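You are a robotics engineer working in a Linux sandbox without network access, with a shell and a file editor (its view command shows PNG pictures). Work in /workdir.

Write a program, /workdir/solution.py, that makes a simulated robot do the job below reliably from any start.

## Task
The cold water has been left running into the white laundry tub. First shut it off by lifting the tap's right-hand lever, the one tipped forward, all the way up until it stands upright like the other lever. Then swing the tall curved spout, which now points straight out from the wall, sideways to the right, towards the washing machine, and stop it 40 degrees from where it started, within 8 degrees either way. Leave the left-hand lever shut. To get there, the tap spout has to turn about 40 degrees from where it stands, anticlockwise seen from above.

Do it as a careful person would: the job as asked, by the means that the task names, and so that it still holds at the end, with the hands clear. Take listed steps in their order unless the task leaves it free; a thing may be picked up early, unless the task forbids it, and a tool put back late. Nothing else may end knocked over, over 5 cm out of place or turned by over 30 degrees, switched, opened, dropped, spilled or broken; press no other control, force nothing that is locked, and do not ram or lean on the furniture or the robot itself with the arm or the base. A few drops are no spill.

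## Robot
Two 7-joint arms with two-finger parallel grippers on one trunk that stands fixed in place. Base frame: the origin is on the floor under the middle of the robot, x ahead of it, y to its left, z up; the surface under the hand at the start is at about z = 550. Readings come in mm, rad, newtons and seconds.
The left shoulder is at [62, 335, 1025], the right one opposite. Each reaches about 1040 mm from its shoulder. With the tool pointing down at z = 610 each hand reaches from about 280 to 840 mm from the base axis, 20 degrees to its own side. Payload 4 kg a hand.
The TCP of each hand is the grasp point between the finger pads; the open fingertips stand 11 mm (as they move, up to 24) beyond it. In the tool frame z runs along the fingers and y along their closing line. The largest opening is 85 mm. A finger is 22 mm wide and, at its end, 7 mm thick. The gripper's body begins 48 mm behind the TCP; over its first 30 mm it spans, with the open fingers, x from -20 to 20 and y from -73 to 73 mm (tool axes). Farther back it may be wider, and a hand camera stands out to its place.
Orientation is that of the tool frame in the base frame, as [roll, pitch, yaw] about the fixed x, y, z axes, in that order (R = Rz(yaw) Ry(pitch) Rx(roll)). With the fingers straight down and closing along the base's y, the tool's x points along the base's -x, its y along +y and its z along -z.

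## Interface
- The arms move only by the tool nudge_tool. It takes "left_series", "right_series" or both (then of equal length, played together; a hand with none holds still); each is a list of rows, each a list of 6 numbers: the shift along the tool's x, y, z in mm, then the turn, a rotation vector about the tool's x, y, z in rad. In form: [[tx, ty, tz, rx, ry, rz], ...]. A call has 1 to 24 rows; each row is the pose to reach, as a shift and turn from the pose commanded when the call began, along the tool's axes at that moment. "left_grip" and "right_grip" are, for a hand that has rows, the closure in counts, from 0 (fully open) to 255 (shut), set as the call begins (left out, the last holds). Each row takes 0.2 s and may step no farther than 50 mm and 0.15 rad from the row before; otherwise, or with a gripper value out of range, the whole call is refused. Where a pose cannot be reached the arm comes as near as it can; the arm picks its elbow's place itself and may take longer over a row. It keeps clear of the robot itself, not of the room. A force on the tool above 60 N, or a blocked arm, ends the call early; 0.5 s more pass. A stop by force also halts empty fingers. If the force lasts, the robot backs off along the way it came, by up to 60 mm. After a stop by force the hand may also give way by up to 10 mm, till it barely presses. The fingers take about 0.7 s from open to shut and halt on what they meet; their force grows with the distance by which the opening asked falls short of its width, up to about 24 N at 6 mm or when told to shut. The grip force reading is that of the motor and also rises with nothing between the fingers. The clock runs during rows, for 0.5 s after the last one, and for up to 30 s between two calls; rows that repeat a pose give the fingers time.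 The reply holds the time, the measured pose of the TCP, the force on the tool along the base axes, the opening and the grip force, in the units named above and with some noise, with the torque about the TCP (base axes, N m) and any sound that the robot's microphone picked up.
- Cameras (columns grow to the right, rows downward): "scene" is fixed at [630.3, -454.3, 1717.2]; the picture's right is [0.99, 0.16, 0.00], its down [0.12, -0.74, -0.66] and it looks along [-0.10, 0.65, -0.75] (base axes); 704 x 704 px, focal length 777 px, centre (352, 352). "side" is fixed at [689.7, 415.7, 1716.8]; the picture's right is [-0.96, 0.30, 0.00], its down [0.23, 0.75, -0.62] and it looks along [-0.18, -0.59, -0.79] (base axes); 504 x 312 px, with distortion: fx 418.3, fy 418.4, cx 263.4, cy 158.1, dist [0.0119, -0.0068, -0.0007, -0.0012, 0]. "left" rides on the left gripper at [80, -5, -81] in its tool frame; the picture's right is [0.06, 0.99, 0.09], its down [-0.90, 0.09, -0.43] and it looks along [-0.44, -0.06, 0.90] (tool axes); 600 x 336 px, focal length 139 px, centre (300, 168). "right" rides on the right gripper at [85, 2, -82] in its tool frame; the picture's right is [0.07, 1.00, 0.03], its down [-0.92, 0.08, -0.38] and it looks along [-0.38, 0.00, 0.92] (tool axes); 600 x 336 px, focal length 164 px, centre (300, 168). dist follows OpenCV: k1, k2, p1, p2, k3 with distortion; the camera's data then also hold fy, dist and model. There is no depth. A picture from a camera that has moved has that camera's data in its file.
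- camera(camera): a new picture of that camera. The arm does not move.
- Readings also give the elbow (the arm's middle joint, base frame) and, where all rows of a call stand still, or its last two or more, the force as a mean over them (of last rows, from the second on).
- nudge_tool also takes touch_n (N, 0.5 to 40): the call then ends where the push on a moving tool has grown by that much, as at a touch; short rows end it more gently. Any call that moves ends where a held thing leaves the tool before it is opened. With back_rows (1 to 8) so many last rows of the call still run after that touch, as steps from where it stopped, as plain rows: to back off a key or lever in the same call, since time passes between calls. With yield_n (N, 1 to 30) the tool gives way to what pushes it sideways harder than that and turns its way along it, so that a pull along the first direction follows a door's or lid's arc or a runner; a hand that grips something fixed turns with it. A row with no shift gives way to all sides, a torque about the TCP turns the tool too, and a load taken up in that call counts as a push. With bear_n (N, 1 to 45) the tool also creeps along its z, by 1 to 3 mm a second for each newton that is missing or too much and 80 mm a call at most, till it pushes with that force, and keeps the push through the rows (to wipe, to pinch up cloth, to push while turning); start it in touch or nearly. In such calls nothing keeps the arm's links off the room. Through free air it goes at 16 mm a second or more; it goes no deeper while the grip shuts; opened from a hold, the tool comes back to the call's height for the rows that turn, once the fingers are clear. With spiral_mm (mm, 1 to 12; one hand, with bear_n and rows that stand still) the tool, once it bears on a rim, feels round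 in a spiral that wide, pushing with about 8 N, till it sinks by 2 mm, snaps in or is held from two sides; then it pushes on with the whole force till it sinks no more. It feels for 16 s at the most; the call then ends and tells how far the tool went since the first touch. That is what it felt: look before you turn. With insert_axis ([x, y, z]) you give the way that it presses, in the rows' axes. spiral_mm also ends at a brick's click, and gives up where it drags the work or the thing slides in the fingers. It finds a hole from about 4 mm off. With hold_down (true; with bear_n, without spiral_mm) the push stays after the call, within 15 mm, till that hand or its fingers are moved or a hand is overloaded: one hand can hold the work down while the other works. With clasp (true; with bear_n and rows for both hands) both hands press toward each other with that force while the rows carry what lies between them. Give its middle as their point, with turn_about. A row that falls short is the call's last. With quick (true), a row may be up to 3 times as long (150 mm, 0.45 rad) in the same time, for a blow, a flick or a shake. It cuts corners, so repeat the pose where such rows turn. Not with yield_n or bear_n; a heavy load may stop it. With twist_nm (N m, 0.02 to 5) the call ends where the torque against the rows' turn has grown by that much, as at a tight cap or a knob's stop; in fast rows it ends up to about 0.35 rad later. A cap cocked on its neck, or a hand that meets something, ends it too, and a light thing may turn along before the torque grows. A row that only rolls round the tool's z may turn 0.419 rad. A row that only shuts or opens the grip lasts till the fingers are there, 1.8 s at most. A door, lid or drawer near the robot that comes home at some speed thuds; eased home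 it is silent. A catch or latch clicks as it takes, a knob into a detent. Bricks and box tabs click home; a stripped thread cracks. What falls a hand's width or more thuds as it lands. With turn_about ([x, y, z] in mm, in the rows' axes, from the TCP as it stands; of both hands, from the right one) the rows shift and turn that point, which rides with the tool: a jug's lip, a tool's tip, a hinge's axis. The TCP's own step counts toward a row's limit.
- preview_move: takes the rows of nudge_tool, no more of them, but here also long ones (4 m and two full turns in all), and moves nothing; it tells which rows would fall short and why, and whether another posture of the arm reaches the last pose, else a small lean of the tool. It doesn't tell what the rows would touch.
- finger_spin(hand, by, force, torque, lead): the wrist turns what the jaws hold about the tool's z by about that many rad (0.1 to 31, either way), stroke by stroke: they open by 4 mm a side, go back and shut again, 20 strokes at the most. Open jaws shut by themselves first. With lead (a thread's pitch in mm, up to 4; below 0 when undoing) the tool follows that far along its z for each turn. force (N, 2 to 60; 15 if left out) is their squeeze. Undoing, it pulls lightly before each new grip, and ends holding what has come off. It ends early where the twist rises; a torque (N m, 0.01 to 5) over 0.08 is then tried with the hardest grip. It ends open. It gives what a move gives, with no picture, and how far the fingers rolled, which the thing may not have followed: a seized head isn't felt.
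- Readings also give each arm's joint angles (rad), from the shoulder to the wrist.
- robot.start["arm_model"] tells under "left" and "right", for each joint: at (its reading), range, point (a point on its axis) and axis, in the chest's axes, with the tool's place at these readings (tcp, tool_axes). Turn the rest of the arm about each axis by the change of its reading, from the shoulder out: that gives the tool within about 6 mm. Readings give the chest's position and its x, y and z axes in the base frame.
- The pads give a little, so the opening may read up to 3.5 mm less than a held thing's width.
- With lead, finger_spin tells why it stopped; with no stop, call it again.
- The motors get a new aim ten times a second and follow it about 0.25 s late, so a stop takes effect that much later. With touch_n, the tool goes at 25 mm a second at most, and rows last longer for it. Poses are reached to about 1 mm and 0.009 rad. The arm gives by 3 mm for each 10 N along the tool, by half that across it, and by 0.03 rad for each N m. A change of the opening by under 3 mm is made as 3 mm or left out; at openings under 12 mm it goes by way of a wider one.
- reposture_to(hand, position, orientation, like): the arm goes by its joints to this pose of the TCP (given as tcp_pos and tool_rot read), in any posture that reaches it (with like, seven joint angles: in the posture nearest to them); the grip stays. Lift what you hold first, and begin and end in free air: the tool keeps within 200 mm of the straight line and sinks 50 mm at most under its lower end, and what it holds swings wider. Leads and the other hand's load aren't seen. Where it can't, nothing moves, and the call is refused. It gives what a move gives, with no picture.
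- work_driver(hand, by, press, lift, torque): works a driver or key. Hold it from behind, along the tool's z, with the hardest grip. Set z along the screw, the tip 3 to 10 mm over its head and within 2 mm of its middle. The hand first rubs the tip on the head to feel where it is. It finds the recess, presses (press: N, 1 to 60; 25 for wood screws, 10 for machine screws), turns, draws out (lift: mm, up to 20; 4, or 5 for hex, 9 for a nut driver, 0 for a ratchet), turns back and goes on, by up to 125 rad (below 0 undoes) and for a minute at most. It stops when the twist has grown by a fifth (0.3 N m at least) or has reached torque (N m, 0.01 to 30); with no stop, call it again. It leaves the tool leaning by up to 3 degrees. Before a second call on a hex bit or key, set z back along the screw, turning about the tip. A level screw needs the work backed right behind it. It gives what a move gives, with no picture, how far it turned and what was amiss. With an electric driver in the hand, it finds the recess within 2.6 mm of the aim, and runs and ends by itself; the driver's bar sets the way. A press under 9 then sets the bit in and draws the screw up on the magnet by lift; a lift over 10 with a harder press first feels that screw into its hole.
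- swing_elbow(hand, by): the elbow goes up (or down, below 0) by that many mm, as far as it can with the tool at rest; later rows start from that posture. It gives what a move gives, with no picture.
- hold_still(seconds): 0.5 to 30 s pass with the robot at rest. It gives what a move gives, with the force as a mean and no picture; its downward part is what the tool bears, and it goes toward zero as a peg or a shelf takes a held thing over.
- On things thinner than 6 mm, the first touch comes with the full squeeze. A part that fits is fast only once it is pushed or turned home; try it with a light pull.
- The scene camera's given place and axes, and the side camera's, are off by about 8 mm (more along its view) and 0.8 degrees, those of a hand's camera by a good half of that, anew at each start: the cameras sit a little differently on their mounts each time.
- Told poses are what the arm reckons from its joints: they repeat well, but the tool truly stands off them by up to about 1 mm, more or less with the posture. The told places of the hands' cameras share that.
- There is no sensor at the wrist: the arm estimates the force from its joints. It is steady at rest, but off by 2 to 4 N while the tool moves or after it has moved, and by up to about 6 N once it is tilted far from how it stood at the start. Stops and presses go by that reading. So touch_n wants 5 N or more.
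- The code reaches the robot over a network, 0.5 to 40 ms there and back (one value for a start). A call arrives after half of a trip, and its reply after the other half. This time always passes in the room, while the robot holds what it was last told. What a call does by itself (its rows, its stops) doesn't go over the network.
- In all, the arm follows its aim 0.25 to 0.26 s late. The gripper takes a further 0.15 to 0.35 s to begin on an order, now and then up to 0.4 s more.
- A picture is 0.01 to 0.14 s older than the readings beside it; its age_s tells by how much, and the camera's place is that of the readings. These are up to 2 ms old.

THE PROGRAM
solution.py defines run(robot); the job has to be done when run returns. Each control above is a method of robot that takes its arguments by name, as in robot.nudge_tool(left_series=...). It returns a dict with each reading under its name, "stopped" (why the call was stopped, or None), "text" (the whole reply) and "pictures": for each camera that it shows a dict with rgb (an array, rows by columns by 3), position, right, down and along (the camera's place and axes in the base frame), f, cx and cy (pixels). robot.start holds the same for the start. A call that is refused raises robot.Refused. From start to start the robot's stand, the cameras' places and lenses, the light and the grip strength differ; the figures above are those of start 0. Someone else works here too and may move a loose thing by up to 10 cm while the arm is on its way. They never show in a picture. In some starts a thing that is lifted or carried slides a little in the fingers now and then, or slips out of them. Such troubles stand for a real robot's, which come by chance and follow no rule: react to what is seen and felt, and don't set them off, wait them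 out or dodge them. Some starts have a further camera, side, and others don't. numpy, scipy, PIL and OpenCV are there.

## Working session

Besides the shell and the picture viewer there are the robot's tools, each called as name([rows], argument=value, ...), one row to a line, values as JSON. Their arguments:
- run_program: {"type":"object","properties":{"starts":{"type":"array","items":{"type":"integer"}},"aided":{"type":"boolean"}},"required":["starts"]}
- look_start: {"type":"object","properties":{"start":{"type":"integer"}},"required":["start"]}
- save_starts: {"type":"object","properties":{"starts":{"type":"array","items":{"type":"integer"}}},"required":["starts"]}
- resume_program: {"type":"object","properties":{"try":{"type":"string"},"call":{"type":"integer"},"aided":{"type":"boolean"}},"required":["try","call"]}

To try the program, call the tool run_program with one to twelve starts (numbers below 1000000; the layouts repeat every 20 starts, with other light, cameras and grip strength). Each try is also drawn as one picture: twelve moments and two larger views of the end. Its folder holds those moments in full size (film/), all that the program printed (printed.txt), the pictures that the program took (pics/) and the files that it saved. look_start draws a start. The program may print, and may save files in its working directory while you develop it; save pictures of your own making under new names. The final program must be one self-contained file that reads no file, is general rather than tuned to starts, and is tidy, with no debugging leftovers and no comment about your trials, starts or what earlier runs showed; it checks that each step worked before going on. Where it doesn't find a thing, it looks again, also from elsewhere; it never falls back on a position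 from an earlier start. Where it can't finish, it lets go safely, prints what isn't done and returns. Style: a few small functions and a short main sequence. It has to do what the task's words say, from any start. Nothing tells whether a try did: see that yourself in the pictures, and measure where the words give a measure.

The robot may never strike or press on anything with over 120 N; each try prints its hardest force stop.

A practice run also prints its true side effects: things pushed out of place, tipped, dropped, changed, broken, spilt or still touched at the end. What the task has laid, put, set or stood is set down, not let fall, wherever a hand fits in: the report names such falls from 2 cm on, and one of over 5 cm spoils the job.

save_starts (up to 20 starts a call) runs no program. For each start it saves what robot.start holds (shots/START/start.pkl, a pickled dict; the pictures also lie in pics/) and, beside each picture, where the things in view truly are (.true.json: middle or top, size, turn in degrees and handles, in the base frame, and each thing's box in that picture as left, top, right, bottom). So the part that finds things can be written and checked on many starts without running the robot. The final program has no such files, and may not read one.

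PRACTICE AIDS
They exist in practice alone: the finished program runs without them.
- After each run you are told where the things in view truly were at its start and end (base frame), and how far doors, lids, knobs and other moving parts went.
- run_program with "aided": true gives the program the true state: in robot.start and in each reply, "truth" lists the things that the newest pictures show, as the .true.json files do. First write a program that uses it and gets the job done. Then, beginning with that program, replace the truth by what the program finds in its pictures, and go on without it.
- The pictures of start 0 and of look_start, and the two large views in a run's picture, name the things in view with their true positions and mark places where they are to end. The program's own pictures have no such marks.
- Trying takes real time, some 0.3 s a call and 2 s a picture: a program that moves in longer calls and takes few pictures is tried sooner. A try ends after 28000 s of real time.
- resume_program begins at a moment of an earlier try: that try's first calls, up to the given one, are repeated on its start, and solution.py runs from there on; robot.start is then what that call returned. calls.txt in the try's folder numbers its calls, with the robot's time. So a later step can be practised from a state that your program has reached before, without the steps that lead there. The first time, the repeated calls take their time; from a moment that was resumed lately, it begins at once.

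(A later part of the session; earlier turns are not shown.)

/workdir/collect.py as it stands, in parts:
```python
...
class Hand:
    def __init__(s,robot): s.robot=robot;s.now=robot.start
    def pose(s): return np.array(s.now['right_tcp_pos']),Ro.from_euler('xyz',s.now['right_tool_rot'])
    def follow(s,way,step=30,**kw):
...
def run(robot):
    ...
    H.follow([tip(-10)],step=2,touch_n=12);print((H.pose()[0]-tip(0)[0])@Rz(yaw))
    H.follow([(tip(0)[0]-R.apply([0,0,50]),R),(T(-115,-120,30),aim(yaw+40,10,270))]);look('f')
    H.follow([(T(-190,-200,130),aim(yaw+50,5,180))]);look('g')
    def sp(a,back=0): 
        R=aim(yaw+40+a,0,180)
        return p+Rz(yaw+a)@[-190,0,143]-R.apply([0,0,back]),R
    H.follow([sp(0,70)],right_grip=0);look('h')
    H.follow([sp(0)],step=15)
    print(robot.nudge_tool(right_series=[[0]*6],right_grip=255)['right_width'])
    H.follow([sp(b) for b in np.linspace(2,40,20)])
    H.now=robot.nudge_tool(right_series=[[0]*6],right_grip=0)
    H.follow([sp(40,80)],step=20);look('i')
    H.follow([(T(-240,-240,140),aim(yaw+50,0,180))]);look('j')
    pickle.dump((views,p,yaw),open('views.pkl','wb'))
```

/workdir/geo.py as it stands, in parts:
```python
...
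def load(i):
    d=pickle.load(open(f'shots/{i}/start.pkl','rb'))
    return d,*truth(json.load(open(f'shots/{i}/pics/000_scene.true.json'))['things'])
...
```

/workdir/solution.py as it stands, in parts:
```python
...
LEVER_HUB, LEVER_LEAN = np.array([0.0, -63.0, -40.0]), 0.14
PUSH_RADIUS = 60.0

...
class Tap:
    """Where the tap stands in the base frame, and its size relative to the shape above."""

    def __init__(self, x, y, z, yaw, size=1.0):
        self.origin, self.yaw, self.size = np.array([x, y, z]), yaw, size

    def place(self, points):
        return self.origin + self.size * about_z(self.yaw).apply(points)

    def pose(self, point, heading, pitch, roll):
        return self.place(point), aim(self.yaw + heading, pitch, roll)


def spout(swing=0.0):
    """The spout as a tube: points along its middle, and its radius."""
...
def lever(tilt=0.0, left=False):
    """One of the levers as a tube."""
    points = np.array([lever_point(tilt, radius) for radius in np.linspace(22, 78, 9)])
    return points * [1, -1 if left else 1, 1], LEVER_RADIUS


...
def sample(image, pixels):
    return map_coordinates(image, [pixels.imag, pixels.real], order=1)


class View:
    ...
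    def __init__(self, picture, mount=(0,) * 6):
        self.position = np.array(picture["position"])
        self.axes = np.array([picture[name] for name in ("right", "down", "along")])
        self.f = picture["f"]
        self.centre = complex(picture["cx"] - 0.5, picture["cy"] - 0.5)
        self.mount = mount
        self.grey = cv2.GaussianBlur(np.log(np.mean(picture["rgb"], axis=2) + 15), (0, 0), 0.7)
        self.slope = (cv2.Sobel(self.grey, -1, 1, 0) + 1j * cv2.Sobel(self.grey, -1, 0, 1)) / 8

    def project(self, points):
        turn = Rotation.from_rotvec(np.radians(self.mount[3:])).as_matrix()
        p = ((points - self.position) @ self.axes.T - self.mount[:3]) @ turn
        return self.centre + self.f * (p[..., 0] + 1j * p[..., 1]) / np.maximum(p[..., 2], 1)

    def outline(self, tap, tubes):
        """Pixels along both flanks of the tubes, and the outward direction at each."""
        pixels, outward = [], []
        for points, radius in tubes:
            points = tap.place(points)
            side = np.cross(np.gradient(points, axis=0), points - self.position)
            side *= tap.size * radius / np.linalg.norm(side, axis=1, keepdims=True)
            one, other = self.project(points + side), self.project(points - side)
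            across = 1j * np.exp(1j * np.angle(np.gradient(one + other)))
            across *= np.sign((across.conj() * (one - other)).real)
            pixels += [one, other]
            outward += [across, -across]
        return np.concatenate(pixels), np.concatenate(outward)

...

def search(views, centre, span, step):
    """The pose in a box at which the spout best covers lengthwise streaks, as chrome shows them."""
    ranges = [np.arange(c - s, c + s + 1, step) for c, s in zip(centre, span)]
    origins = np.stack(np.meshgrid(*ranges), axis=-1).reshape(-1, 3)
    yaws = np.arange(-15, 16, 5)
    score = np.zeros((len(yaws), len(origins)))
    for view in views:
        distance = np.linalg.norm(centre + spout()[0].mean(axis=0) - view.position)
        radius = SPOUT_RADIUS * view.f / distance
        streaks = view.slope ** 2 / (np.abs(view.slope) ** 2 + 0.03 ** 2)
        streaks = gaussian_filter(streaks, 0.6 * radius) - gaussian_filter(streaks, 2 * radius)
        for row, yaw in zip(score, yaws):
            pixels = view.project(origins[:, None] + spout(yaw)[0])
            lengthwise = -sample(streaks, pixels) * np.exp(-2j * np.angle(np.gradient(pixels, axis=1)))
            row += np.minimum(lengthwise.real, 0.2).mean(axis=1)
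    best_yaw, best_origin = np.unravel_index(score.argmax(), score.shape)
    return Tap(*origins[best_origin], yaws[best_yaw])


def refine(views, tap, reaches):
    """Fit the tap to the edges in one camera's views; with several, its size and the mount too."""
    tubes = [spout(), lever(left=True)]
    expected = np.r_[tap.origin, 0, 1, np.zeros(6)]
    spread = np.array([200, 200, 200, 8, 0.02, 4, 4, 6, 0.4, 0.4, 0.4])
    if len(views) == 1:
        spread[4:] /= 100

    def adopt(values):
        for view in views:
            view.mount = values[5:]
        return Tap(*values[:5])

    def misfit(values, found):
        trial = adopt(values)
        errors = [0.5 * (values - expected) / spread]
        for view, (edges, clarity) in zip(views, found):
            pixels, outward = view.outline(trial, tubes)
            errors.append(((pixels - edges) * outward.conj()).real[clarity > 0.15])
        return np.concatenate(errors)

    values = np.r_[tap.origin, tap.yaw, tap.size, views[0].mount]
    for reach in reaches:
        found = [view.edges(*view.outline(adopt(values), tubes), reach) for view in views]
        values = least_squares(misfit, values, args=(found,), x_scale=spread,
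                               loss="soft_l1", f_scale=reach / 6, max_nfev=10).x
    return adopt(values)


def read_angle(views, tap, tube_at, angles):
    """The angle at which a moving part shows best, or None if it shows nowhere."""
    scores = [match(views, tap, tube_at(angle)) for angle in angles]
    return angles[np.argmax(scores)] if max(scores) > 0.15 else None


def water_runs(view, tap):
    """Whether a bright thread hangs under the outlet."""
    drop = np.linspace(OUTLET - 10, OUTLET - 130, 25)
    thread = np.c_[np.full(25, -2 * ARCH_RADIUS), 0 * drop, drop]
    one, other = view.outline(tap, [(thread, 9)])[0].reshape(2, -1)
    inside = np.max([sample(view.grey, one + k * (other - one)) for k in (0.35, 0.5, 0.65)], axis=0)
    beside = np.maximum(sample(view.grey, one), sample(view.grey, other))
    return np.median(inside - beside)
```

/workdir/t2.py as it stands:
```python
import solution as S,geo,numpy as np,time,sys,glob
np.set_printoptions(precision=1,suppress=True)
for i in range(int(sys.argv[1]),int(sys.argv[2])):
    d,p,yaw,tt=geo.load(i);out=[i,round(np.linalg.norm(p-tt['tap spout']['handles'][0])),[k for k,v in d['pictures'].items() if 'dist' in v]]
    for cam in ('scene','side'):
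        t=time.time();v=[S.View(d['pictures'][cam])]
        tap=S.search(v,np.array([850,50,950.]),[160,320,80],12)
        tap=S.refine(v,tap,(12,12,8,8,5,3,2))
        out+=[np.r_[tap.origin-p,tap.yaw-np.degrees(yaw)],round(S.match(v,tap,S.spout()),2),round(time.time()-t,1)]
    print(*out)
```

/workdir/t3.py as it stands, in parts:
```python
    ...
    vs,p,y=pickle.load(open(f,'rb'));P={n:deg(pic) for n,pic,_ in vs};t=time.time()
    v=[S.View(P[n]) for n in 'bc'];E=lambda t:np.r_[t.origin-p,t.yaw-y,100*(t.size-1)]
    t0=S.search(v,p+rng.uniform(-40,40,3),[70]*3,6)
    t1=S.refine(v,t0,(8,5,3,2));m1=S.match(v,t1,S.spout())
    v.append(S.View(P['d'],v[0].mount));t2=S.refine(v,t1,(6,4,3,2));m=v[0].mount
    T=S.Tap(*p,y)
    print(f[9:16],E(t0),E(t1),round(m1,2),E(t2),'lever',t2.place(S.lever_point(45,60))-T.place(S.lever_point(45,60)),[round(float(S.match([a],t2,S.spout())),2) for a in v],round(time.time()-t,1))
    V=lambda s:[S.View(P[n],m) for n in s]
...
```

```bash
cd /workdir; python3 - <<'E'
s=open('solution.py').read()
s=s.replace('''    """Where the tap stands in the base frame, and its size relative to the shape above."""

    def __init__(self, x, y, z, yaw, size=1.0):
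        self.origin, self.yaw, self.size = np.array([x, y, z]), yaw, size
''','''    """Where the tap stands in the base frame."""

    def __init__(self, x, y, z, yaw):
        self.origin, self.yaw = np.array([x, y, z]), yaw
''').replace("self.size * about_z","about_z").replace("PUSH_RADIUS = 60.0","BLUE_CAP = np.array([0.0, -73.0, -40.0])\nPUSH_RADIUS = 60.0")
a=s.index("        self.grey = ");b=s.index("    def project")
s=s[:a]+'''        rgb = np.asarray(picture["rgb"], float)
        self.blue = (rgb[..., 2] - rgb[..., :2].mean(axis=2)) / (rgb.mean(axis=2) + 30)
        self.grey = gaussian_filter(np.log(rgb.mean(axis=2) + 15), 0.7)
        self.slope = (cv2.Sobel(self.grey, -1, 1, 0) + 1j * cv2.Sobel(self.grey, -1, 0, 1)) / 8

'''+s[b:]
a=s.index("    def outline");b=s.index("def search")
s=s[:a]+'''    def trace(self, tap, tube):
        """Pixels along a tube's middle, with the direction across it and its half width at each."""
        points = tap.place(tube[0])
        side = np.cross(np.gradient(points, axis=0), points - self.position)
        side *= tube[1] / np.linalg.norm(side, axis=1, keepdims=True)
        one, other = self.project(points + side), self.project(points - side)
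        across = 1j * np.exp(1j * np.angle(np.gradient(one + other)))
        return (one + other) / 2, across, np.abs(((one - other) / across).real) / 2

    def clarity(self, tap, tube, shifts):
        """For each point of a tube and each sideways shift: edges on both flanks, calm outside."""
        middle, across, half = (column[:, None] for column in self.trace(tap, tube))

        def edge(offset):
            slope = np.mean([sample(self.slope, middle + across * (shifts + offset + 1j * along))
                             for along in (-2, 0, 2)], axis=0)
            slope = np.abs((slope / across).real)
            return slope / (slope + FAINT_EDGE)

        return np.mean([edge(side * half) - (edge(side * (half + 2.5)) + edge(side * (half + 4))) / 2
                        for side in (-1, 1)], axis=0)

    def find_tube(self, tap, tube, reach):
        """Where the tube's middle shows within reach pixels, the way across it, and a weight."""
        shifts = np.arange(-reach, reach + 0.01, 0.25)
        clarity = gaussian_filter(self.clarity(tap, tube, shifts), (SM, 1.5))
        middle, across, _ = self.trace(tap, tube)
        return middle + across * shifts[clarity.argmax(axis=1)], across, clarity.max(axis=1).clip(0)

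    def find_cap(self, tap, slack):
        """The pixel of the lever's blue cap within slack mm of where it should be, or None."""
        cap = tap.place(BLUE_CAP)
        scale = self.f / np.linalg.norm(cap - self.position)
        rows, columns = np.indices(self.blue.shape)
        pixels = columns + 1j * rows
        spots = gaussian_filter(self.blue, 2.5 * scale) - gaussian_filter(self.blue, 10 * scale)
        spots *= np.abs(pixels - self.project(cap)) < slack * scale
        self.capscore = spots.max()
        if spots.max() < 0.06:
            return None
        weights = (spots - spots.max() / 2).clip(0)
        weights *= np.abs(pixels - pixels.flat[spots.argmax()]) < 10 * scale
        return np.average(pixels, weights=weights)


FAINT_EDGE=0.015;SM=2;WC=3;WT=2;CS=1
def match(views, tap, tube):
    """How clearly the pictures show the tube's outline at this place."""
    shifts = np.array([-0.7, 0, 0.7])
    return np.mean([view.clarity(tap, tube, shifts).max(axis=1) for view in views])


'''+s[b:]
a=s.index("def refine");b=s.index("def read_angle")
s=s[:a]+'''def refine(views, tap, reaches):
    """Fit the tap to one camera's views; with several views, that camera's mount as well."""
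    tubes = [spout(), lever(left=True)]
    caps = [view.find_cap(tap, 45) for view in views]
    expected = np.r_[tap.origin, np.zeros(7)]
    spread = np.array([200, 200, 200, 8, 4, 4, 6, 0.4, 0.4, 0.4])
    if len(views) == 1:
        spread[4:] /= 100

    def adopt(values):
        for view in views:
            view.mount = values[4:]
        return Tap(*values[:4])

    def misfit(values, sightings, reach):
        trial = adopt(values)
        errors = [(values - expected) / spread]
        for view, tube, (pixels, across, weight) in sightings:
            error = ((view.trace(trial, tube)[0] - pixels) / across).real
            errors.append(WT * weight * soften(error, CS*reach / 4))
        for view, cap in zip(views, caps):
            if cap is not None:
                error = view.project(trial.place(BLUE_CAP)) - cap
                errors.append(WC * soften(np.array([error.real, error.imag]), reach))
        return np.concatenate(errors)

    values = np.r_[tap.origin, tap.yaw, views[0].mount]
    for reach in reaches:
        tap = adopt(values)
        sightings = [(view, tube, view.find_tube(tap, tube, reach)) for view in views for tube in tubes]
        values = least_squares(misfit, values, args=(sightings, reach), x_scale=spread, max_nfev=10).x
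    return adopt(values)


def soften(error, limit):
    """Errors with those beyond the limit played down."""
    return np.sign(error) * limit * np.sqrt(np.log1p((error / limit) ** 2))


'''+s[b:]
a=s.index("    one, other = view.outline(tap, [(thread")
s=s[:a]+'''    middle, across, half = view.trace(tap, (thread, 9))
    grey = [sample(view.grey, middle + k * half * across) for k in (-1, -0.3, 0, 0.3, 1)]
    return np.median(np.max(grey[1:4], axis=0) - np.maximum(grey[0], grey[4]))
'''
open('solution.py','w').write(s)
s=open('t3.py').read().replace(",100*(t.size-1)]","]").replace("(8,5,3,2)","(10,6,3,2)").replace(",round(time.time()-t,1))",",[round(float(a.capscore),2) for a in v],round(time.time()-t,1))")
open('t3.py','w').write(s)
E
python3 t3.py 0 0 1; python3 t3.py 0.8 3 0.7; sed -i 's/(12,12,8,8,5,3,2)/(14,10,6,3,2)/; s/out=\[i,round.*/out=[i]/' t2.py;  python3 t2.py 0 40
```

```text
start0/ [ 6.3 10.1 -2.7  1.8] [-3.3 -4.3  0.8  0.1] 0.59 [-2.8 -3.4  0.6 -0.1] lever [-2.9 -3.4  0.6] [0.61, 0.56, 0.42] [0.2, 0.24, 0.53] 1.7
      d:2 0.39/0.32 cd:70 0.29/0.24 f:0 0.35/0.27 g:0 0.33/0.33 fg:0 0.34/0.25 g:1 0.56/0.42 h:0 0.48/0.25 i:41 0.49/0.31 j:40 0.34/0.23 ij:41 0.39/0.25 water 0.26 -0.0
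start11 [ 9.9 17.   2.2 -4.5] [-1.9 -3.5  0.4  0.3] 0.62 [-2.4 -3.6  0.8  0.3] lever [-2.  -3.8  0.8] [0.63, 0.6, 0.49] [0.3, 0.28, 0.48] 1.6
      d:6 0.38/0.38 cd:8 0.33/0.29 f:2 0.43/0.27 g:2 0.37/0.30 fg:2 0.40/0.21 g:0 0.61/0.46 h:-1 0.51/0.24 i:41 0.53/0.35 j:39 0.28/0.17 ij:40 0.39/0.25 water 0.37 -0.01
start16 [-2.1 22.7 -9.5  9.3] [ 1.8  5.7 -1.3  1.3] 0.52 [ 0.8  3.4 -0.   1. ] lever [ 2.2  2.8 -0. ] [0.52, 0.52, 0.4] [0.15, 0.17, 0.46] 1.7
      d:2 0.39/0.36 cd:70 0.31/0.27 f:0 0.40/0.23 g:-2 0.38/0.31 fg:0 0.38/0.24 g:0 0.50/0.39 h:0 0.45/0.23 i:39 0.52/0.38 j:38 0.39/0.26 ij:39 0.45/0.29 water 0.35 -0.01
start19 [ 3.5 13.2 -8.   6.4] [ 2.9  1.8 -0.7  0.7] 0.55 [1.8 0.5 0.2 0.3] lever [2.3 0.3 0.2] [0.58, 0.52, 0.42] [0.22, 0.17, 0.48] 1.6
      d:2 0.37/0.28 cd:38 0.23/0.23 f:2 0.52/0.23 g:4 0.37/0.27 fg:2 0.44/0.20 g:1 0.51/0.45 h:0 0.46/0.23 i:39 0.57/0.36 j:39 0.27/0.18 ij:39 0.42/0.25 water 0.34 0.0
start3/ [ 3.5 19.2  9.   4.6] [ 1.4  3.1 -1.1  1. ] 0.53 [-0.   0.1 -0.1  0.6] lever [ 0.7 -0.2 -0.1] [0.55, 0.51, 0.39] [0.17, 0.23, 0.47] 1.6
      d:72 0.40/0.38 cd:72 0.35/0.32 f:2 0.38/0.23 g:-4 0.40/0.31 fg:-2 0.38/0.26 g:1 0.51/0.41 h:0 0.46/0.22 i:40 0.50/0.38 j:39 0.42/0.25 ij:39 0.46/0.28 water 0.33 -0.01
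start4/ [  2.6  10.5 -16.2   0.1] [ 6.2  8.3 -3.1  0.9] 0.52 [ 4.7  6.8 -2.4  0.8] lever [ 5.6  6.2 -2.4] [0.54, 0.5, 0.4] [0.1, 0.13, 0.44] 1.5
      d:2 0.36/0.33 cd:70 0.24/0.23 f:0 0.41/0.20 g:42 0.36/0.36 fg:2 0.38/0.23 g:1 0.52/0.44 h:1 0.43/0.23 i:37 0.45/0.31 j:39 0.34/0.25 ij:39 0.38/0.25 water 0.42 0.0
start5/ [21.8 35.   7.1 -8.1] [-1.4 -1.3  0.   0.2] 0.53 [-1.7 -1.6  0.2  0.1] lever [-1.6 -1.8  0.2] [0.54, 0.51, 0.41] [0.18, 0.25, 0.5] 1.6
      d:6 0.37/0.34 cd:6 0.29/0.25 f:2 0.45/0.20 g:2 0.37/0.29 fg:2 0.41/0.19 g:1 0.54/0.44 h:0 0.49/0.22 i:40 0.55/0.33 j:40 0.34/0.24 ij:40 0.44/0.27 water 0.39 -0.01
start9/ [  5.6  11.6 -11.6   4.1] [-2.1 -2.  -0.8  0.2] 0.54 [-3.3 -3.8 -0.   0. ] lever [-3.3 -3.8 -0. ] [0.56, 0.51, 0.4] [0.25, 0.22, 0.46] 1.5
      d:2 0.40/0.28 cd:4 0.26/0.26 f:2 0.43/0.22 g:6 0.41/0.30 fg:2 0.39/0.21 g:2 0.50/0.42 h:0 0.47/0.23 i:41 0.49/0.30 j:40 0.31/0.26 ij:41 0.39/0.24 water 0.38 -0.01
start0/ [ 6.3 22.1 -2.7  6.8] [-3.  -4.   0.6  0.3] 0.48 [-2.8 -3.4  0.5  0.2] lever [-2.6 -3.6  0.5] [0.5, 0.45, 0.36] [0.13, 0.16, 0.43] 1.7
      d:2 0.32/0.27 cd:72 0.28/0.20 f:0 0.32/0.22 g:2 0.32/0.32 fg:0 0.32/0.22 g:0 0.45/0.34 h:0 0.38/0.23 i:41 0.39/0.27 j:39 0.31/0.25 ij:40 0.32/0.23 water 0.24 -0.01
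start11 [-2.1 17.  -3.8  5.5] [-1.8 -3.2 -0.3  0.5] 0.49 [-2.1 -3.2  0.5  0.4] lever [-1.5 -3.5  0.5] [0.49, 0.48, 0.41] [0.18, 0.17, 0.39] 1.7
      d:6 0.37/0.33 cd:6 0.29/0.28 f:2 0.42/0.24 g:2 0.33/0.28 fg:2 0.38/0.22 g:1 0.50/0.40 h:-1 0.41/0.22 i:40 0.44/0.30 j:39 0.25/0.16 ij:40 0.33/0.23 water 0.3 -0.01
start16 [ 3.9 28.7 -9.5  9.3] [ 1.8  6.1 -1.5  1.2] 0.44 [ 0.6  3.8 -0.   1. ] lever [ 2.   3.1 -0. ] [0.45, 0.43, 0.35] [0.1, 0.12, 0.37] 1.6
      d:0 0.37/0.35 cd:72 0.28/0.25 f:0 0.32/0.24 g:-4 0.37/0.32 fg:0 0.32/0.25 g:2 0.45/0.34 h:0 0.38/0.21 i:39 0.46/0.34 j:38 0.35/0.24 ij:39 0.39/0.27 water 0.29 0.0
start19 [ 3.5 19.2 -8.   6.4] [ 3.   2.4 -0.9  1. ] 0.47 [ 2.4  1.7 -0.1  0.6] lever [ 3.2  1.3 -0.1] [0.49, 0.44, 0.38] [0.13, 0.1, 0.37] 1.5
      d:4 0.30/0.27 cd:42 0.25/0.21 f:0 0.43/0.20 g:6 0.33/0.28 fg:0 0.38/0.21 g:1 0.43/0.39 h:0 0.43/0.23 i:38 0.45/0.30 j:42 0.26/0.15 ij:38 0.35/0.21 water 0.3 0.0
start3/ [-2.5  7.2  3.   9.6] [ 1.4  3.3 -1.1  1.3] 0.47 [ 0.5  1.1 -0.3  0.8] lever [ 1.5  0.7 -0.3] [0.48, 0.44, 0.33] [0.11, 0.16, 0.38] 1.6
      d:2 0.39/0.33 cd:72 0.28/0.28 f:0 0.34/0.22 g:-6 0.40/0.31 fg:-2 0.36/0.25 g:2 0.44/0.35 h:0 0.38/0.21 i:39 0.43/0.30 j:38 0.36/0.27 ij:39 0.39/0.24 water 0.27 0.0
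start4/ [  2.6  10.5 -16.2   0.1] [ 6.1  8.4 -3.3  1. ] 0.43 [ 5.   7.4 -2.5  0.8] lever [ 6.   6.7 -2.5] [0.46, 0.4, 0.34] [0.07, 0.09, 0.34] 1.5
      d:-6 0.33/0.33 cd:36 0.24/0.24 f:-2 0.37/0.17 g:40 0.40/0.36 fg:-4 0.35/0.26 g:0 0.43/0.36 h:1 0.34/0.22 i:37 0.39/0.28 j:39 0.33/0.26 ij:38 0.34/0.23 water 0.37 -0.01
start5/ [15.8 35.   1.1 -3.1] [-1.1 -1.   0.1  0.2] 0.42 [-1.  -1.1  0.1 -0. ] lever [-1.  -1.   0.1] [0.45, 0.4, 0.35] [0.12, 0.18, 0.4] 1.6
      d:4 0.41/0.33 cd:4 0.31/0.24 f:2 0.36/0.17 g:2 0.35/0.26 fg:2 0.36/0.21 g:1 0.43/0.36 h:0 0.40/0.23 i:40 0.44/0.27 j:40 0.33/0.24 ij:40 0.38/0.24 water 0.33 -0.01
start9/ [  5.6  11.6 -11.6   4.1] [-2.  -1.3 -1.1  0.3] 0.47 [-3.  -3.1 -0.2  0.1] lever [-2.8 -3.2 -0.2] [0.48, 0.45, 0.32] [0.16, 0.15, 0.37] 1.5
      d:2 0.38/0.31 cd:70 0.26/0.24 f:2 0.35/0.21 g:2 0.34/0.28 fg:2 0.34/0.20 g:0 0.41/0.34 h:0 0.40/0.24 i:41 0.44/0.29 j:48 0.28/0.21 ij:41 0.34/0.24 water 0.31 -0.0
0 [ -0.5 -12.7  -6.4  -0.8] 0.31 1.3 [-0.2  2.2 -6.8 -0.1] 0.43 0.9
1 [  0.4  -9.6 -13.2   0.9] 0.46 1.3 [-3.6  9.9 -0.9  1.2] 0.54 1.0
2 [-3.1 10.9 10.7 -0.5] 0.5 1.3 [12.   4.  -7.  -0.4] 0.49 1.1
3 [-11.  -18.6 -22.7  -0.8] 0.42 1.4 [5.6 2.  4.3 1.2] 0.32 1.2
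4 [ 0.7 17.4 -1.8  0.4] 0.36 1.5 [-10.8   7.6  16.3  -0.9] 0.52 1.1
5 [10.3 -9.7 16.7  0.2] 0.43 1.3 [-5.5  9.  -3.1  0.3] 0.43 0.9
6 [-11.6   1.7  -3.9  -0.6] 0.25 1.4 [-2.4  3.8 -7.9 -1.1] 0.42 1.2
7 [ 6.7 13.8 -7.6  0.1] 0.47 1.6 [ 2.5 -8.8 -1.6 -0.1] 0.47 1.2
8 [ 13.4 -22.7 -34.3   9.5] 0.31 1.7 [-9.7 -1.5 -0.1  1.3] 0.43 1.0
9 [ 64.3  46.9 -59.2 -10.9] 0.21 1.7 [-9.3 10.1  1.3 -0.1] 0.44 1.0
10 [-17.6  -3.4  -8.7   0.2] 0.59 1.4 [ 17.  -22.7 -10.5   4. ] 0.5 1.2
11 [ 7.4  2.7 -2.6  0.6] 0.49 1.5 [-4.  13.3  6.5 -1.1] 0.48 1.1
12 [ 2.8 11.9 -3.6 -0.9] 0.48 1.4 [-7.3 -7.4  1.9 -1.5] 0.42 1.1
13 [ 55.8 -16.2 -42.6   6.6] 0.28 1.5 [12.  11.8 -5.7  0.6] 0.44 1.2
14 [ 171.8 -116.7 -212.1   41.1] 0.24 1.6 [9.  7.  1.2 0.2] 0.54 1.1
15 [ 4.  -2.9  1.6 -0.2] 0.48 1.4 [-1.3  0.2 -7.9  0.2] 0.52 1.0
16 [-5.2  6.  -5.1  1. ] 0.51 1.4 [-9.7  7.1  0.3  0.8] 0.33 1.1
17 [-10.4  -6.3   0.1   2.8] 0.5 1.7 [-6.  -3.6  6.6  0.5] 0.65 1.1
18 [ -2.1  -5.8 -55.   16.9] 0.2 1.4 [13.8  8.2 -6.1  0.1] 0.44 1.0
19 [-0.   6.1  7.  -0. ] 0.29 1.5 [1.8 5.3 2.6 0.2] 0.55 1.1
20 [-1.8 -1.3 -2.5 -0.5] 0.47 1.4 [ 2.6  1.   0.1 -0. ] 0.4 1.0
21 [ 40.5  -6.1 -34.8  20.4] 0.13 1.4 [ 4.6 -1.5  0.7 -0.4] 0.48 1.0
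22 [ 18.2 -11.4   2.2  -0.3] 0.35 1.4 [-3.   2.3 -7.2 -1.2] 0.38 1.1
23 [-35.7  48.6  38.8  -3.3] 0.46 1.4 [-10.8   3.7  -6.8   0.6] 0.5 1.0
24 [0.5 8.8 2.7 0.6] 0.52 1.4 [-3.   0.9 -6.3  0.6] 0.48 1.0
25 [ 0.1 20.9  7.4 -0.4] 0.54 1.5 [ 0.8  6.9 -3.8 -0.2] 0.47 1.0
26 [12.4 -7.7  3.4 -0.2] 0.58 1.5 [-9.7 -3.4 -4.2  0.8] 0.48 1.1
27 [  9.2   3.2 -12.9  -2.5] 0.46 1.5 [ 1.8  2.4  2.8 -0.7] 0.42 1.1
28 [-4.4 -1.5 -0.8  0.1] 0.49 1.4 [-2.1 -2.1 -3.  -0.6] 0.4 1.0
29 [ 4.  -6.6  5.3  1.8] 0.41 1.4 [ 27.4 -34.6 -23.6   3.3] 0.46 1.1
30 [ 27.4 -16.8 -33.5   5.7] 0.33 1.6 [ 8.9  1.8 -0.9 -0.2] 0.47 1.1
31 [-3.5  0.4  6.3 -0.1] 0.52 1.6 [-8.9 -3.4 -2.8  1.2] 0.45 1.1
32 [-9.5 11.7 -0.6 -0.3] 0.34 1.5 [ 3.2  2.4  2.9 -0.2] 0.38 1.0
33 [ 6.  -0.7 -5.6 -0.3] 0.51 1.4 [ 8.6 21.2 -2.7  1.2] 0.4 1.1
34 [-4.3  5.9 -4.7  1.3] 0.55 1.4 [-0.6 -7.5 -0.1 -1.1] 0.4 1.1
35 [ 4.6  2.  -1.8 -0.1] 0.58 1.4 [-7.  -5.3  2.9 -0.2] 0.5 1.1
36 [ 8.1  8.4 -4.2  1.2] 0.45 1.6 [0.  5.1 9.8 0.2] 0.53 1.1
37 [ 57.1 -44.5 -65.3  10.4] 0.29 1.6 [  1.8 -17.4   6.4  -1.1] 0.52 1.1
38 [-3.3 11.3  1.2  0.4] 0.49 1.4 [-2.5  2.7 -2.1  0.4] 0.49 1.1
39 [-11.5  -2.2  -8.7  -1. ] 0.5 1.5 [-6.5 -7.2 -4.7 -0.2] 0.6 1.0
```

```bash
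cd /workdir; cat > solution.py <<'E'
"""Shut the tap's right-hand lever, then swing its spout 40 degrees to the right.

The tap is found by fitting its shape to pictures; the right hand does all the work.
Tap frame: origin at the spout's foot, x towards the wall, y to the left, z up.
Lengths are in mm and angles in degrees. Pixels are complex numbers, column + 1j * row.
"""
import numpy as np
from scipy.ndimage import gaussian_filter, map_coordinates, sobel
from scipy.optimize import least_squares
from scipy.spatial.transform import Rotation

SWING, SWING_SLACK = 40, 4
TRIES = 3
OPEN, SHUT = 0, 255
FINGER_EDGE = np.array([0.0, -7.0, 24.0])  # pushing edge of the shut fingers, tool frame

# The tap's shape, and where the fingers meet it.
ARCH_RADIUS, ARCH_START, OUTLET = 95.0, 163.0, 115.0
SPOUT_RADIUS, LEVER_RADIUS = 11.0, 5.8
LEVER_HUB, LEVER_LEAN = np.array([0.0, -63.0, -40.0]), 0.14
BLUE_CAP = np.array([0.0, -73.0, -40.0])
PUSH_RADIUS, GRIP_HEIGHT = 60.0, 143.0

# The space in front of the robot that is searched for the tap: middle and half size.
WORKSPACE = np.array([850.0, 50.0, 950.0]), np.array([180.0, 360.0, 90.0])

# The least scores at which a feature counts as seen.
MIN_STREAKS, MIN_OUTLINE, MIN_BLUE, MIN_WATER = 0.14, 0.28, 0.06, 0.1

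# Hand poses to look from, in the tap frame: place, heading, pitch, roll.
# Their different directions and rolls reveal how the camera sits on its mount.
FAR_VIEW = ([-260, -280, 120], 60, 10, 100)
SIDE_VIEW = ([-190, -200, 110], 50, 8, 180)
FRONT_VIEW = ([-150, -125, 30], 12, 18, 180)
LEVER_VIEW = ([-120, -140, 30], 55, 10, 270)
CLEAR_VIEW = ([-200, -280, 130], 70, 5, 180)


class Trouble(Exception):
    """A step did not work."""


# ---------------------------------------------------------------- geometry

def about_z(angle):
    return Rotation.from_euler("z", angle, degrees=True)


def aim(heading, pitch, roll):
    """Tool orientation. Pitch is downward; roll 90, 180, 270 puts the camera left, up, right."""
    return Rotation.from_euler("ZYZ", [heading, 90 + pitch, roll], degrees=True)


class Tap:
    """Where the tap stands in the base frame."""

    def __init__(self, x, y, z, yaw):
        self.origin, self.yaw = np.array([x, y, z]), yaw
        self.to_wall = about_z(yaw).apply([1, 0, 0])

    def place(self, points):
        return self.origin + about_z(self.yaw).apply(points)

    def pose(self, point, heading, pitch, roll):
        return self.place(point), aim(self.yaw + heading, pitch, roll)


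def spout(swing=0):
    """The spout as a tube: points along its middle, and its radius."""
    bend = np.linspace(0, np.pi, 25)
    x = np.r_[np.zeros(12), ARCH_RADIUS * (np.cos(bend) - 1), np.full(3, -2 * ARCH_RADIUS)]
    z = np.r_[np.linspace(10, ARCH_START, 13)[:-1], ARCH_START + ARCH_RADIUS * np.sin(bend),
              np.linspace(ARCH_START, OUTLET + 15, 4)[1:]]
    return about_z(swing).apply(np.c_[x, 0 * x, z]), SPOUT_RADIUS


def lever_point(tilt, radius):
    """A point on the right-hand lever's middle line when it is tipped forward by tilt."""
    tilt = np.radians(tilt)
    return LEVER_HUB + radius * np.array([-np.sin(tilt), -LEVER_LEAN, np.cos(tilt)])


def left_lever():
    """The upright left-hand lever as a tube."""
    points = np.array([lever_point(0, radius) for radius in np.linspace(22, 78, 9)])
    return points * [1, -1, 1], LEVER_RADIUS


def push_pose(tap, tilt, back=0):
    """The hand pose at which the shut fingertips bear on the lever at this tilt."""
    under = LEVER_RADIUS * np.array([np.cos(np.radians(tilt)), 0, np.sin(np.radians(tilt))])
    point, turn = tap.pose(lever_point(tilt, PUSH_RADIUS) - under - [back, 0, 0], 20, 15, 270)
    return point - turn.apply(FINGER_EDGE), turn


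def grip_pose(tap, swing, back=0):
    """The hand pose with the spout's end between the fingers; the wrist stays off the wall."""
    end = about_z(swing).apply([-2 * ARCH_RADIUS, 0, GRIP_HEIGHT])
    point, turn = tap.pose(end, np.clip(40 + swing, 40, 80), 0, 180)
    return point - turn.apply([0, 0, back]), turn


# ---------------------------------------------------------------- seeing

def sample(image, pixels):
    return map_coordinates(image, [pixels.imag, pixels.real], order=1)


class View:
    """A picture with its camera. mount is the camera's error: shift and turn in its own axes."""

    def __init__(self, picture, mount=(0,) * 6):
        self.position = np.array(picture["position"])
        self.axes = np.array([picture[name] for name in ("right", "down", "along")])
        self.f = picture["f"]
        self.centre = complex(picture["cx"] - 0.5, picture["cy"] - 0.5)
        self.mount = mount
        rgb = np.asarray(picture["rgb"], float)
        self.blue = (rgb[..., 2] - rgb[..., :2].mean(axis=2)) / (rgb.mean(axis=2) + 30)
        self.grey = gaussian_filter(np.log(rgb.mean(axis=2) + 15), 0.7)
        self.slope = (sobel(self.grey, axis=1) + 1j * sobel(self.grey, axis=0)) / 8

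    def project(self, points):
        turn = Rotation.from_rotvec(np.radians(self.mount[3:])).as_matrix()
        p = ((points - self.position) @ self.axes.T - self.mount[:3]) @ turn
        return self.centre + self.f * (p[..., 0] + 1j * p[..., 1]) / np.maximum(p[..., 2], 1)

    def trace(self, tap, tube):
        """Pixels along a tube's middle, with the way across it and its half width at each."""
        points, radius = tap.place(tube[0]), tube[1]
        side = np.cross(np.gradient(points, axis=0), points - self.position)
        side *= radius / np.linalg.norm(side, axis=1, keepdims=True)
        one, other = self.project(points + side), self.project(points - side)
        across = 1j * np.exp(1j * np.angle(np.gradient(one + other)))
        return (one + other) / 2, across, np.abs(((one - other) / across).real) / 2

    def outline(self, tap, tube, shifts):
        """Score each point of a tube at each sideways shift: edges on both flanks, calm outside."""
        middle, across, half = (column[:, None] for column in self.trace(tap, tube))

        def edge(offset):
            slope = np.mean([sample(self.slope, middle + across * (shifts + offset + 1j * along))
                             for along in (-2, 0, 2)], axis=0)
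            slope = np.abs((slope / across).real)
            return slope / (slope + 0.015)

        def flank(side):
            return edge(side * half) - (edge(side * (half + 2.5)) + edge(side * (half + 4))) / 2

        return (flank(-1) + flank(1)) / 2

    def find_tube(self, tap, tube, reach):
        """Where a tube's middle shows within reach pixels, the way across it, and weights."""
        shifts = np.arange(-reach, reach + 0.01, 0.25)
        score = gaussian_filter(self.outline(tap, tube, shifts), (2, 1.5))
        middle, across, _ = self.trace(tap, tube)
        return middle + across * shifts[score.argmax(axis=1)], across, score.max(axis=1).clip(0)

    def find_cap(self, tap):
        """The pixel of the cold lever's blue cap, near where it should be, or None."""
        cap = tap.place(BLUE_CAP)
        mm = self.f / np.linalg.norm(cap - self.position)
        rows, columns = np.indices(self.blue.shape)
        pixels = columns + 1j * rows
        spots = gaussian_filter(self.blue, 2.5 * mm) - gaussian_filter(self.blue, 10 * mm)
        spots *= np.abs(pixels - self.project(cap)) < 45 * mm
        if spots.max() < MIN_BLUE:
            return None
        weights = (spots - spots.max() / 2).clip(0)
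        weights *= np.abs(pixels - pixels.flat[spots.argmax()]) < 10 * mm
        return np.average(pixels, weights=weights)


def search(views, middle, span, step):
    """The pose in a box at which the spout best covers the streaks of chrome, or None."""
    ranges = [np.arange(m - s, m + s + 1, step) for m, s in zip(middle, span)]
    origins = np.stack(np.meshgrid(*ranges), axis=-1).reshape(-1, 3)
    yaws = np.arange(-12, 13, 6)
    score = np.zeros((len(yaws), len(origins)))
    for view in views:
        distance = np.linalg.norm(middle + spout()[0].mean(axis=0) - view.position)
        radius = SPOUT_RADIUS * view.f / distance
        streaks = view.slope ** 2 / (np.abs(view.slope) ** 2 + 0.02 ** 2)
        streaks = gaussian_filter(streaks, 0.6 * radius) - gaussian_filter(streaks, 2 * radius)
        for row, yaw in zip(score, yaws):
            pixels = view.project(origins[:, None] + spout(yaw)[0])
            along = np.exp(1j * np.angle(np.gradient(pixels, axis=1)))
            lengthwise = -(sample(streaks, pixels) / along ** 2).real
            row += np.minimum(lengthwise, 0.2).mean(axis=1) / len(views)
    if score.max() < MIN_STREAKS:
        return None
    best_yaw, best_origin = np.unravel_index(score.argmax(), score.shape)
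    return Tap(*origins[best_origin], yaws[best_yaw])


def soften(error, limit):
    """Errors with those beyond the limit played down."""
    return np.sign(error) * limit * np.sqrt(np.log1p((error / limit) ** 2))


def refine(views, tap):
    """Fit the tap's pose and the camera's mount to several views from the hand."""
    tubes = [spout(), left_lever()]
    caps = [view.find_cap(tap) for view in views]
    expected = np.r_[tap.origin, tap.yaw, np.zeros(6)]
    spread = np.array([100, 100, 100, 10, 4, 4, 6, 0.4, 0.4, 0.4])

    def adopt(values):
        for view in views:
            view.mount = values[4:]
        return Tap(*values[:4])

    def misfit(values, seen, reach):
        fitted = adopt(values)
        errors = [(values - expected) / spread]
        for view, tube, (pixels, across, weights) in seen:
            error = ((view.trace(fitted, tube)[0] - pixels) / across).real
            errors.append(3 * weights * soften(error, reach / 4))
        for view, cap in zip(views, caps):
            if cap is not None:
                error = view.project(fitted.place(BLUE_CAP)) - cap
                errors.append(4 * soften(np.array([error.real, error.imag]), reach))
        return np.concatenate(errors)

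    values = np.r_[tap.origin, tap.yaw, views[0].mount]
    for reach in (10, 6, 4, 3, 2):
        seen = [(view, tube, view.find_tube(tap, tube, reach)) for view in views for tube in tubes]
        values = least_squares(misfit, values, args=(seen, reach), x_scale=spread, max_nfev=10).x
        tap = adopt(values)
    return tap


def spout_score(views, tap, swing=0):
    """How clearly the pictures show the spout's outline at this place."""
    shifts = np.array([-0.7, 0, 0.7])
    return np.mean([view.outline(tap, spout(swing), shifts).max(axis=1) for view in views])


def read_swing(views, tap):
    """The angle by which the spout has turned, or None if it shows nowhere."""
    angles = np.arange(-20, 71)
    scores = [spout_score(views, tap, angle) for angle in angles]
    return angles[np.argmax(scores)] if max(scores) > MIN_OUTLINE else None


def water_runs(view, tap):
    """Whether a bright thread hangs under the outlet."""
    thread = np.linspace([-2 * ARCH_RADIUS, 0, OUTLET - 10], [-2 * ARCH_RADIUS, 0, OUTLET - 130], 25)
    middle, across, half = view.trace(tap, (thread, 9))
    grey = [sample(view.grey, middle + k * half * across) for k in (-1, -0.3, 0, 0.3, 1)]
    return np.median(np.max(grey[1:4], axis=0) - np.maximum(grey[0], grey[4])) > MIN_WATER


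# ---------------------------------------------------------------- moving

class Hand:
    """The right hand, moved through base-frame poses, with the views of the tap it has taken."""

    def __init__(self, robot):
        self.robot, self.reply, self.views = robot, robot.start, []

    def pose(self):
        turn = Rotation.from_euler("xyz", self.reply["right_tool_rot"])
        return np.array(self.reply["right_tcp_pos"]), turn

    def look(self):
        picture = self.robot.camera(camera="right")["pictures"]["right"]
        return View(picture, self.views[0].mount) if self.views else View(picture)

    def follow(self, *way, step=35, **options):
        """Go straight from pose to pose, step mm a row. Returns why it stopped, or None."""
        poses = [self.pose()]
        for point, turn in way:
            last_point, last_turn = poses[-1]
            shift, twist = point - last_point, (last_turn.inv() * turn).as_rotvec()
            count = int(max(np.linalg.norm(shift) / step, np.linalg.norm(twist) / 0.13)) + 1
            poses += [(last_point + share * shift, last_turn * Rotation.from_rotvec(share * twist))
                      for share in np.arange(1, count + 1) / count]
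        for first in range(0, len(poses) - 1, 24):
            origin, to_tool = poses[first][0], poses[first][1].inv()
            rows = [np.r_[to_tool.apply(point - origin), (to_tool * turn).as_rotvec()].tolist()
                    for point, turn in poses[first + 1:first + 25]]
            self.reply = self.robot.nudge_tool(right_series=rows, **options)
            if self.reply["stopped"]:
                break
        return self.reply["stopped"]

    def move(self, *way, **options):
        """Follow a way through free air and make sure of arriving."""
        self.follow(*way, **options)
        self.expect(way[-1])

    def reposture(self, pose):
        """Go by the joints to a pose with the camera on the left: elbow high, wrist bent up."""
        self.reply = self.robot.reposture_to(
            hand="right", position=pose[0].tolist(), orientation=pose[1].as_euler("xyz").tolist(),
            like=[-0.1, 0.65, 0.3, 2.0, 1.2, -1.5, 0.9])
        self.expect(pose)

    def expect(self, pose):
        point, turn = self.pose()
        if self.reply["stopped"]:
            raise Trouble(f"the arm was stopped ({self.reply['stopped']})")
        if np.linalg.norm(point - pose[0]) > 15 or (turn.inv() * pose[1]).magnitude() > 0.15:
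            raise Trouble("the arm fell short of its aim")

    def grip(self, closure):
        """Open or shut the fingers. Returns the opening."""
        self.reply = self.robot.nudge_tool(right_series=[[0] * 6], right_grip=closure)
        return self.reply["right_width"]

    def let_go(self):
        """Release whatever is held and draw back."""
        try:
            if self.reply["right_width"] > 5:
                self.grip(OPEN)
            point, turn = self.pose()
            self.follow((point - turn.apply([0, 0, 60]), turn), touch_n=20)
        except self.robot.Refused as refusal:
            print(f"Could not draw back: {refusal}")


# ---------------------------------------------------------------- the job

def overviews(hand):
    """Wide views of the room: from the fixed cameras first, then from the hand."""
    pictures = hand.robot.start["pictures"]
    yield from (View(pictures[name]) for name in ("scene", "side") if name in pictures)
    for point, heading in (([520, -320, 1100], 55), ([520, -250, 1180], 45)):
        hand.reposture((np.array(point), aim(heading, 10, 100)))
        yield hand.look()


def survey(hand, tap, *viewpoints):
    """Look from each viewpoint in turn and improve the tap's pose by it."""
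    for viewpoint in viewpoints:
        hand.move(tap.pose(*viewpoint), right_grip=SHUT)
        hand.views.append(hand.look())
        tap = refine(hand.views, tap)
    return tap


def locate(hand):
    """Find the tap in an overview and confirm it with the hand's camera."""
    for overview in overviews(hand):
        rough = search([overview], *WORKSPACE, step=12)
        if rough is None:
            continue
        hand.reposture(rough.pose(*FAR_VIEW))
        hand.views.clear()
        hand.views.append(hand.look())
        tap = search([overview] + hand.views, rough.origin, [110] * 3, step=8)
        if tap is None:
            continue
        tap = survey(hand, tap, SIDE_VIEW)
        if spout_score(hand.views, tap) > MIN_OUTLINE:
            return tap
        hand.move(rough.pose(*FAR_VIEW))
    raise Trouble("the tap was not found")


def lift_lever(hand, tap, force):
    """Push the lever up along its arc. Returns whether its stop was felt at the upright place."""
    hand.move(push_pose(tap, 92, back=65))
    blocked = hand.follow(push_pose(tap, 92), step=5, touch_n=15)
    blocked = blocked or hand.follow(*(push_pose(tap, tilt) for tilt in range(88, 7, -4)))
    point, turn = hand.pose()
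    felt = not blocked and hand.follow((point + 22 * tap.to_wall, turn), step=2, touch_n=force)
    short = (push_pose(tap, 0)[0] - hand.pose()[0]) @ tap.to_wall
    hand.move((point - 65 * tap.to_wall, turn), tap.pose(*LEVER_VIEW), tap.pose(*SIDE_VIEW))
    return bool(felt) and short < 5


def shut_water(hand, tap):
    """Shut the cold lever. Returns the tap's pose as measured from close by."""
    for attempt in range(TRIES):
        tap = survey(hand, tap, FRONT_VIEW, LEVER_VIEW)
        if spout_score(hand.views, tap) < MIN_OUTLINE:
            continue
        if lift_lever(hand, tap, force=12 + 8 * attempt) and not water_runs(hand.look(), tap):
            return tap
    raise Trouble("the cold lever was not found upright with the water off")


def carry_spout(hand, tap, swing):
    """Take the spout by its end where it stands, lead it round to the goal and let go."""
    hand.move(grip_pose(tap, swing, back=70), right_grip=OPEN)
    blocked = hand.follow(grip_pose(tap, swing), step=5, touch_n=15)
    if not blocked and abs(hand.grip(SHUT) - 2 * SPOUT_RADIUS) < 8:
        hand.follow(*(grip_pose(tap, angle) for angle in np.linspace(swing, SWING, 21)[1:]))
    if not any(hand.grip(OPEN) > 70 for _ in range(TRIES)):
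        raise Trouble("the fingers did not open")
    point, turn = hand.pose()
    hand.move((point - turn.apply([0, 0, 75]), turn), step=20)


def swing_spout(hand, tap):
    """Swing the spout until the pictures show it at the goal. Returns the angle seen."""
    swing = 0
    for _ in range(TRIES):
        carry_spout(hand, tap, swing)
        views = [hand.look()]
        hand.move(tap.pose(*CLEAR_VIEW))
        swing = read_swing(views + [hand.look()], tap)
        if swing is None:
            hand.move(tap.pose(*FAR_VIEW))
            swing = read_swing([hand.look()], tap)
            hand.move(tap.pose(*CLEAR_VIEW))
        if swing is None:
            raise Trouble("the spout's angle could not be seen")
        if abs(swing - SWING) <= SWING_SLACK:
            return swing
    raise Trouble(f"the spout stands at {swing} degrees")


def run(robot):
    hand = Hand(robot)
    undone = "shutting off the water and swinging the spout"
    try:
        tap = locate(hand)
        tap = shut_water(hand, tap)
        undone = "swinging the spout"
        swing = swing_spout(hand, tap)
        print(f"Done: the water is off and the spout has turned by {swing} degrees.")
    except (Trouble, robot.Refused) as trouble:
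        hand.let_go()
        print(f"Not done: {undone}, because {trouble}.")
E
cp solution.py main.py
cat > t2.py <<'E'
import geo,numpy as np,time,sys,types
np.set_printoptions(precision=1,suppress=True)
src=open('main.py').read().replace("    if score.max() < MIN_STREAKS:\n        return None\n","    globals()['last']=score,origins\n")
S=types.ModuleType('S');exec(src,S.__dict__)
for i in range(int(sys.argv[1]),int(sys.argv[2])):
    d,p,yaw,tt=geo.load(i);out=[i]
    for cam in ('scene','side'):
        t=time.time();v=[S.View(d['pictures'][cam])]
        tap=S.search(v,*S.WORKSPACE,12);sc,g=S.last;ray=p+[-95,0,160]-v[0].position;ray/=np.linalg.norm(ray)
        far=np.linalg.norm(np.cross(g-p,ray),axis=1)>80
        out+=[np.r_[tap.origin-p,tap.yaw-np.degrees(yaw)],round(sc.max(),3),round(sc[:,far].max(),3),round(time.time()-t,1)]
    print(*out)
E
python3 t2.py 0 40
```

```text
0 [  1.   -5.  -30.  -10.2] 0.198 0.139 1.3 [  1.  -17.  -54.    1.8] 0.189 0.145 0.8
1 [ 12. -23. -38.   6.] 0.183 0.162 1.2 [ 36.  49. -50.   0.] 0.181 0.154 0.9
2 [ 15.  -17.  -36.    3.3] 0.188 0.1 1.2 [ 51.   43.  -60.   -2.7] 0.185 0.105 0.9
3 [-13.  -36.  -52.    0.6] 0.181 0.138 1.1 [ -1.   48.  -40.    6.6] 0.181 0.162 0.9
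4 [  9.   48.  -54.   -0.9] 0.199 0.161 1.1 [ 57.  -48.  -78.    5.1] 0.184 0.115 0.9
5 [ 16.   22.  -19.    0.9] 0.195 0.129 1.2 [  4.   -2.  -19.    0.9] 0.197 0.123 0.8
6 [-17.    3.  -12.   -1.2] 0.195 0.131 1.1 [-5.  15.   0.  -1.2] 0.177 0.136 0.8
7 [ 45.   49.  -52.   -4.8] 0.195 0.122 1.4 [ 81.  -59.  -76.    1.2] 0.184 0.114 0.8
8 [ 29.  -43.  -60.    8.1] 0.194 0.126 1.2 [-7.  -7.   0.  -3.9] 0.195 0.153 0.8
9 [ 43.   37.  -44.   -6.9] 0.189 0.097 1.2 [ 19.  -35.  -56.    5.1] 0.195 0.125 0.9
10 [ -4.   19.  -26.    3.3] 0.195 0.132 1.1 [ 20.  -17.  -14.    3.3] 0.191 0.119 1.0
11 [ 23.   33.  -33.   -4.5] 0.197 0.129 1.1 [ 11.   -3.  -21.    1.5] 0.187 0.138 0.9
12 [ 30.   55.  -62.   -5.4] 0.198 0.107 1.1 [  6.  -41.  -62.    0.6] 0.179 0.159 0.8
13 [ 72.  -26.  -49.    7.2] 0.185 0.114 1.2 [ 36.   82.  -25.    7.2] 0.195 0.134 0.9
14 [ 26.  -10.  -26.    2.4] 0.188 0.112 1.2 [ 62.   62.  -50.   -3.6] 0.199 0.111 0.9
15 [ 39.   59.  -56.  -15.3] 0.199 0.124 1.2 [  3.   -1.  -20.    2.7] 0.187 0.101 0.9
16 [  3.    7.  -26.    6.3] 0.196 0.143 1.2 [  3.   43.  -50.    0.3] 0.182 0.167 0.9
17 [ 18.   42.  -34.   -5.1] 0.198 0.129 1.3 [ 78.  -66.  -46.    6.9] 0.198 0.116 0.9
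18 [ 17.  -38.  -44.    8.4] 0.199 0.127 1.2 [ 41.   58.  -56.   -3.6] 0.192 0.15 0.9
19 [ 38.   33.  -16.   -3.6] 0.194 0.108 1.2 [110.  -99.  -76.    2.4] 0.191 0.126 0.9
20 [  1.   -5.  -30.    1.8] 0.19 0.124 1.1 [ 13.   43.  -66.   -4.2] 0.19 0.16 0.9
21 [ 72. -71. -62.  12.] 0.183 0.11 1.2 [ 12.   1. -14.   0.] 0.191 0.124 0.9
22 [ 27.   19.  -48.   -8.4] 0.199 0.122 1.1 [  3.  -17.  -60.    3.6] 0.178 0.155 0.9
23 [ 35.  -24.  -16.    6.6] 0.192 0.109 1.1 [ -1.   12.  -16.    0.6] 0.189 0.128 0.9
24 [  9.  -12.  -30.    5.1] 0.192 0.114 1.1 [ 69.   60.  -90.   -0.9] 0.183 0.133 0.8
25 [ 64.  -50.  -67.    6.9] 0.184 0.111 1.2 [ 52.   82.  -67.   -5.1] 0.192 0.103 0.9
26 [ 43.  -33.  -36.    4.8] 0.181 0.109 1.5 [ 19.   39.  -36.   -7.2] 0.187 0.112 1.1
27 [ 21.   24.  -52.  -11.1] 0.197 0.101 1.4 [-3.  24.  32.  -5.1] 0.174 0.12 0.9
28 [  5.   -7.  -24.    2.1] 0.196 0.144 1.3 [-7.   5.   0.   8.1] 0.189 0.132 0.9
29 [ 19.   25.  -32.   -6.9] 0.197 0.131 1.2 [ 55.  -83.  -68.    5.1] 0.196 0.117 1.0
30 [ 32.  -17.  -50.    9.3] 0.189 0.102 1.2 [ 20.    7.  -14.   -2.7] 0.192 0.131 0.9
31 [ 23.  -15.  -33.    1.5] 0.184 0.099 1.3 [ 11.   21.  -33.   -4.5] 0.199 0.111 0.9
32 [  6.   55.  -38.   -5.4] 0.196 0.116 1.3 [ 42.  -53.  -50.    0.6] 0.188 0.131 0.9
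33 [ 48.  -26.  -61.    1.2] 0.186 0.1 1.2 [ 24.   46.  -25.    1.2] 0.186 0.142 0.9
34 [ 38.   74.  -86.   -9.6] 0.2 0.122 1.2 [ 14.  -22.  -26.    2.4] 0.183 0.14 0.9
35 [ 51.   59.  -44.   -3.3] 0.199 0.117 1.2 [  3.  -13.  -20.    2.7] 0.187 0.111 0.9
36 [ 27.   43.  -50.   -5.7] 0.2 0.12 1.3 [ 51.  -29.  -50.    0.3] 0.193 0.127 1.0
37 [ 54.  -42.  -58.   12.6] 0.19 0.126 1.4 [ 78.   78.  -70.   -5.4] 0.195 0.126 0.9
38 [ 17.  -14.  -44.    2.4] 0.19 0.123 1.2 [ 41.   58.  -56.    2.4] 0.187 0.118 0.9
39 [  2.   21.  -40.   -9.6] 0.195 0.112 1.1 [ 26.  -39.  -40.   -3.6] 0.195 0.129 0.9
```

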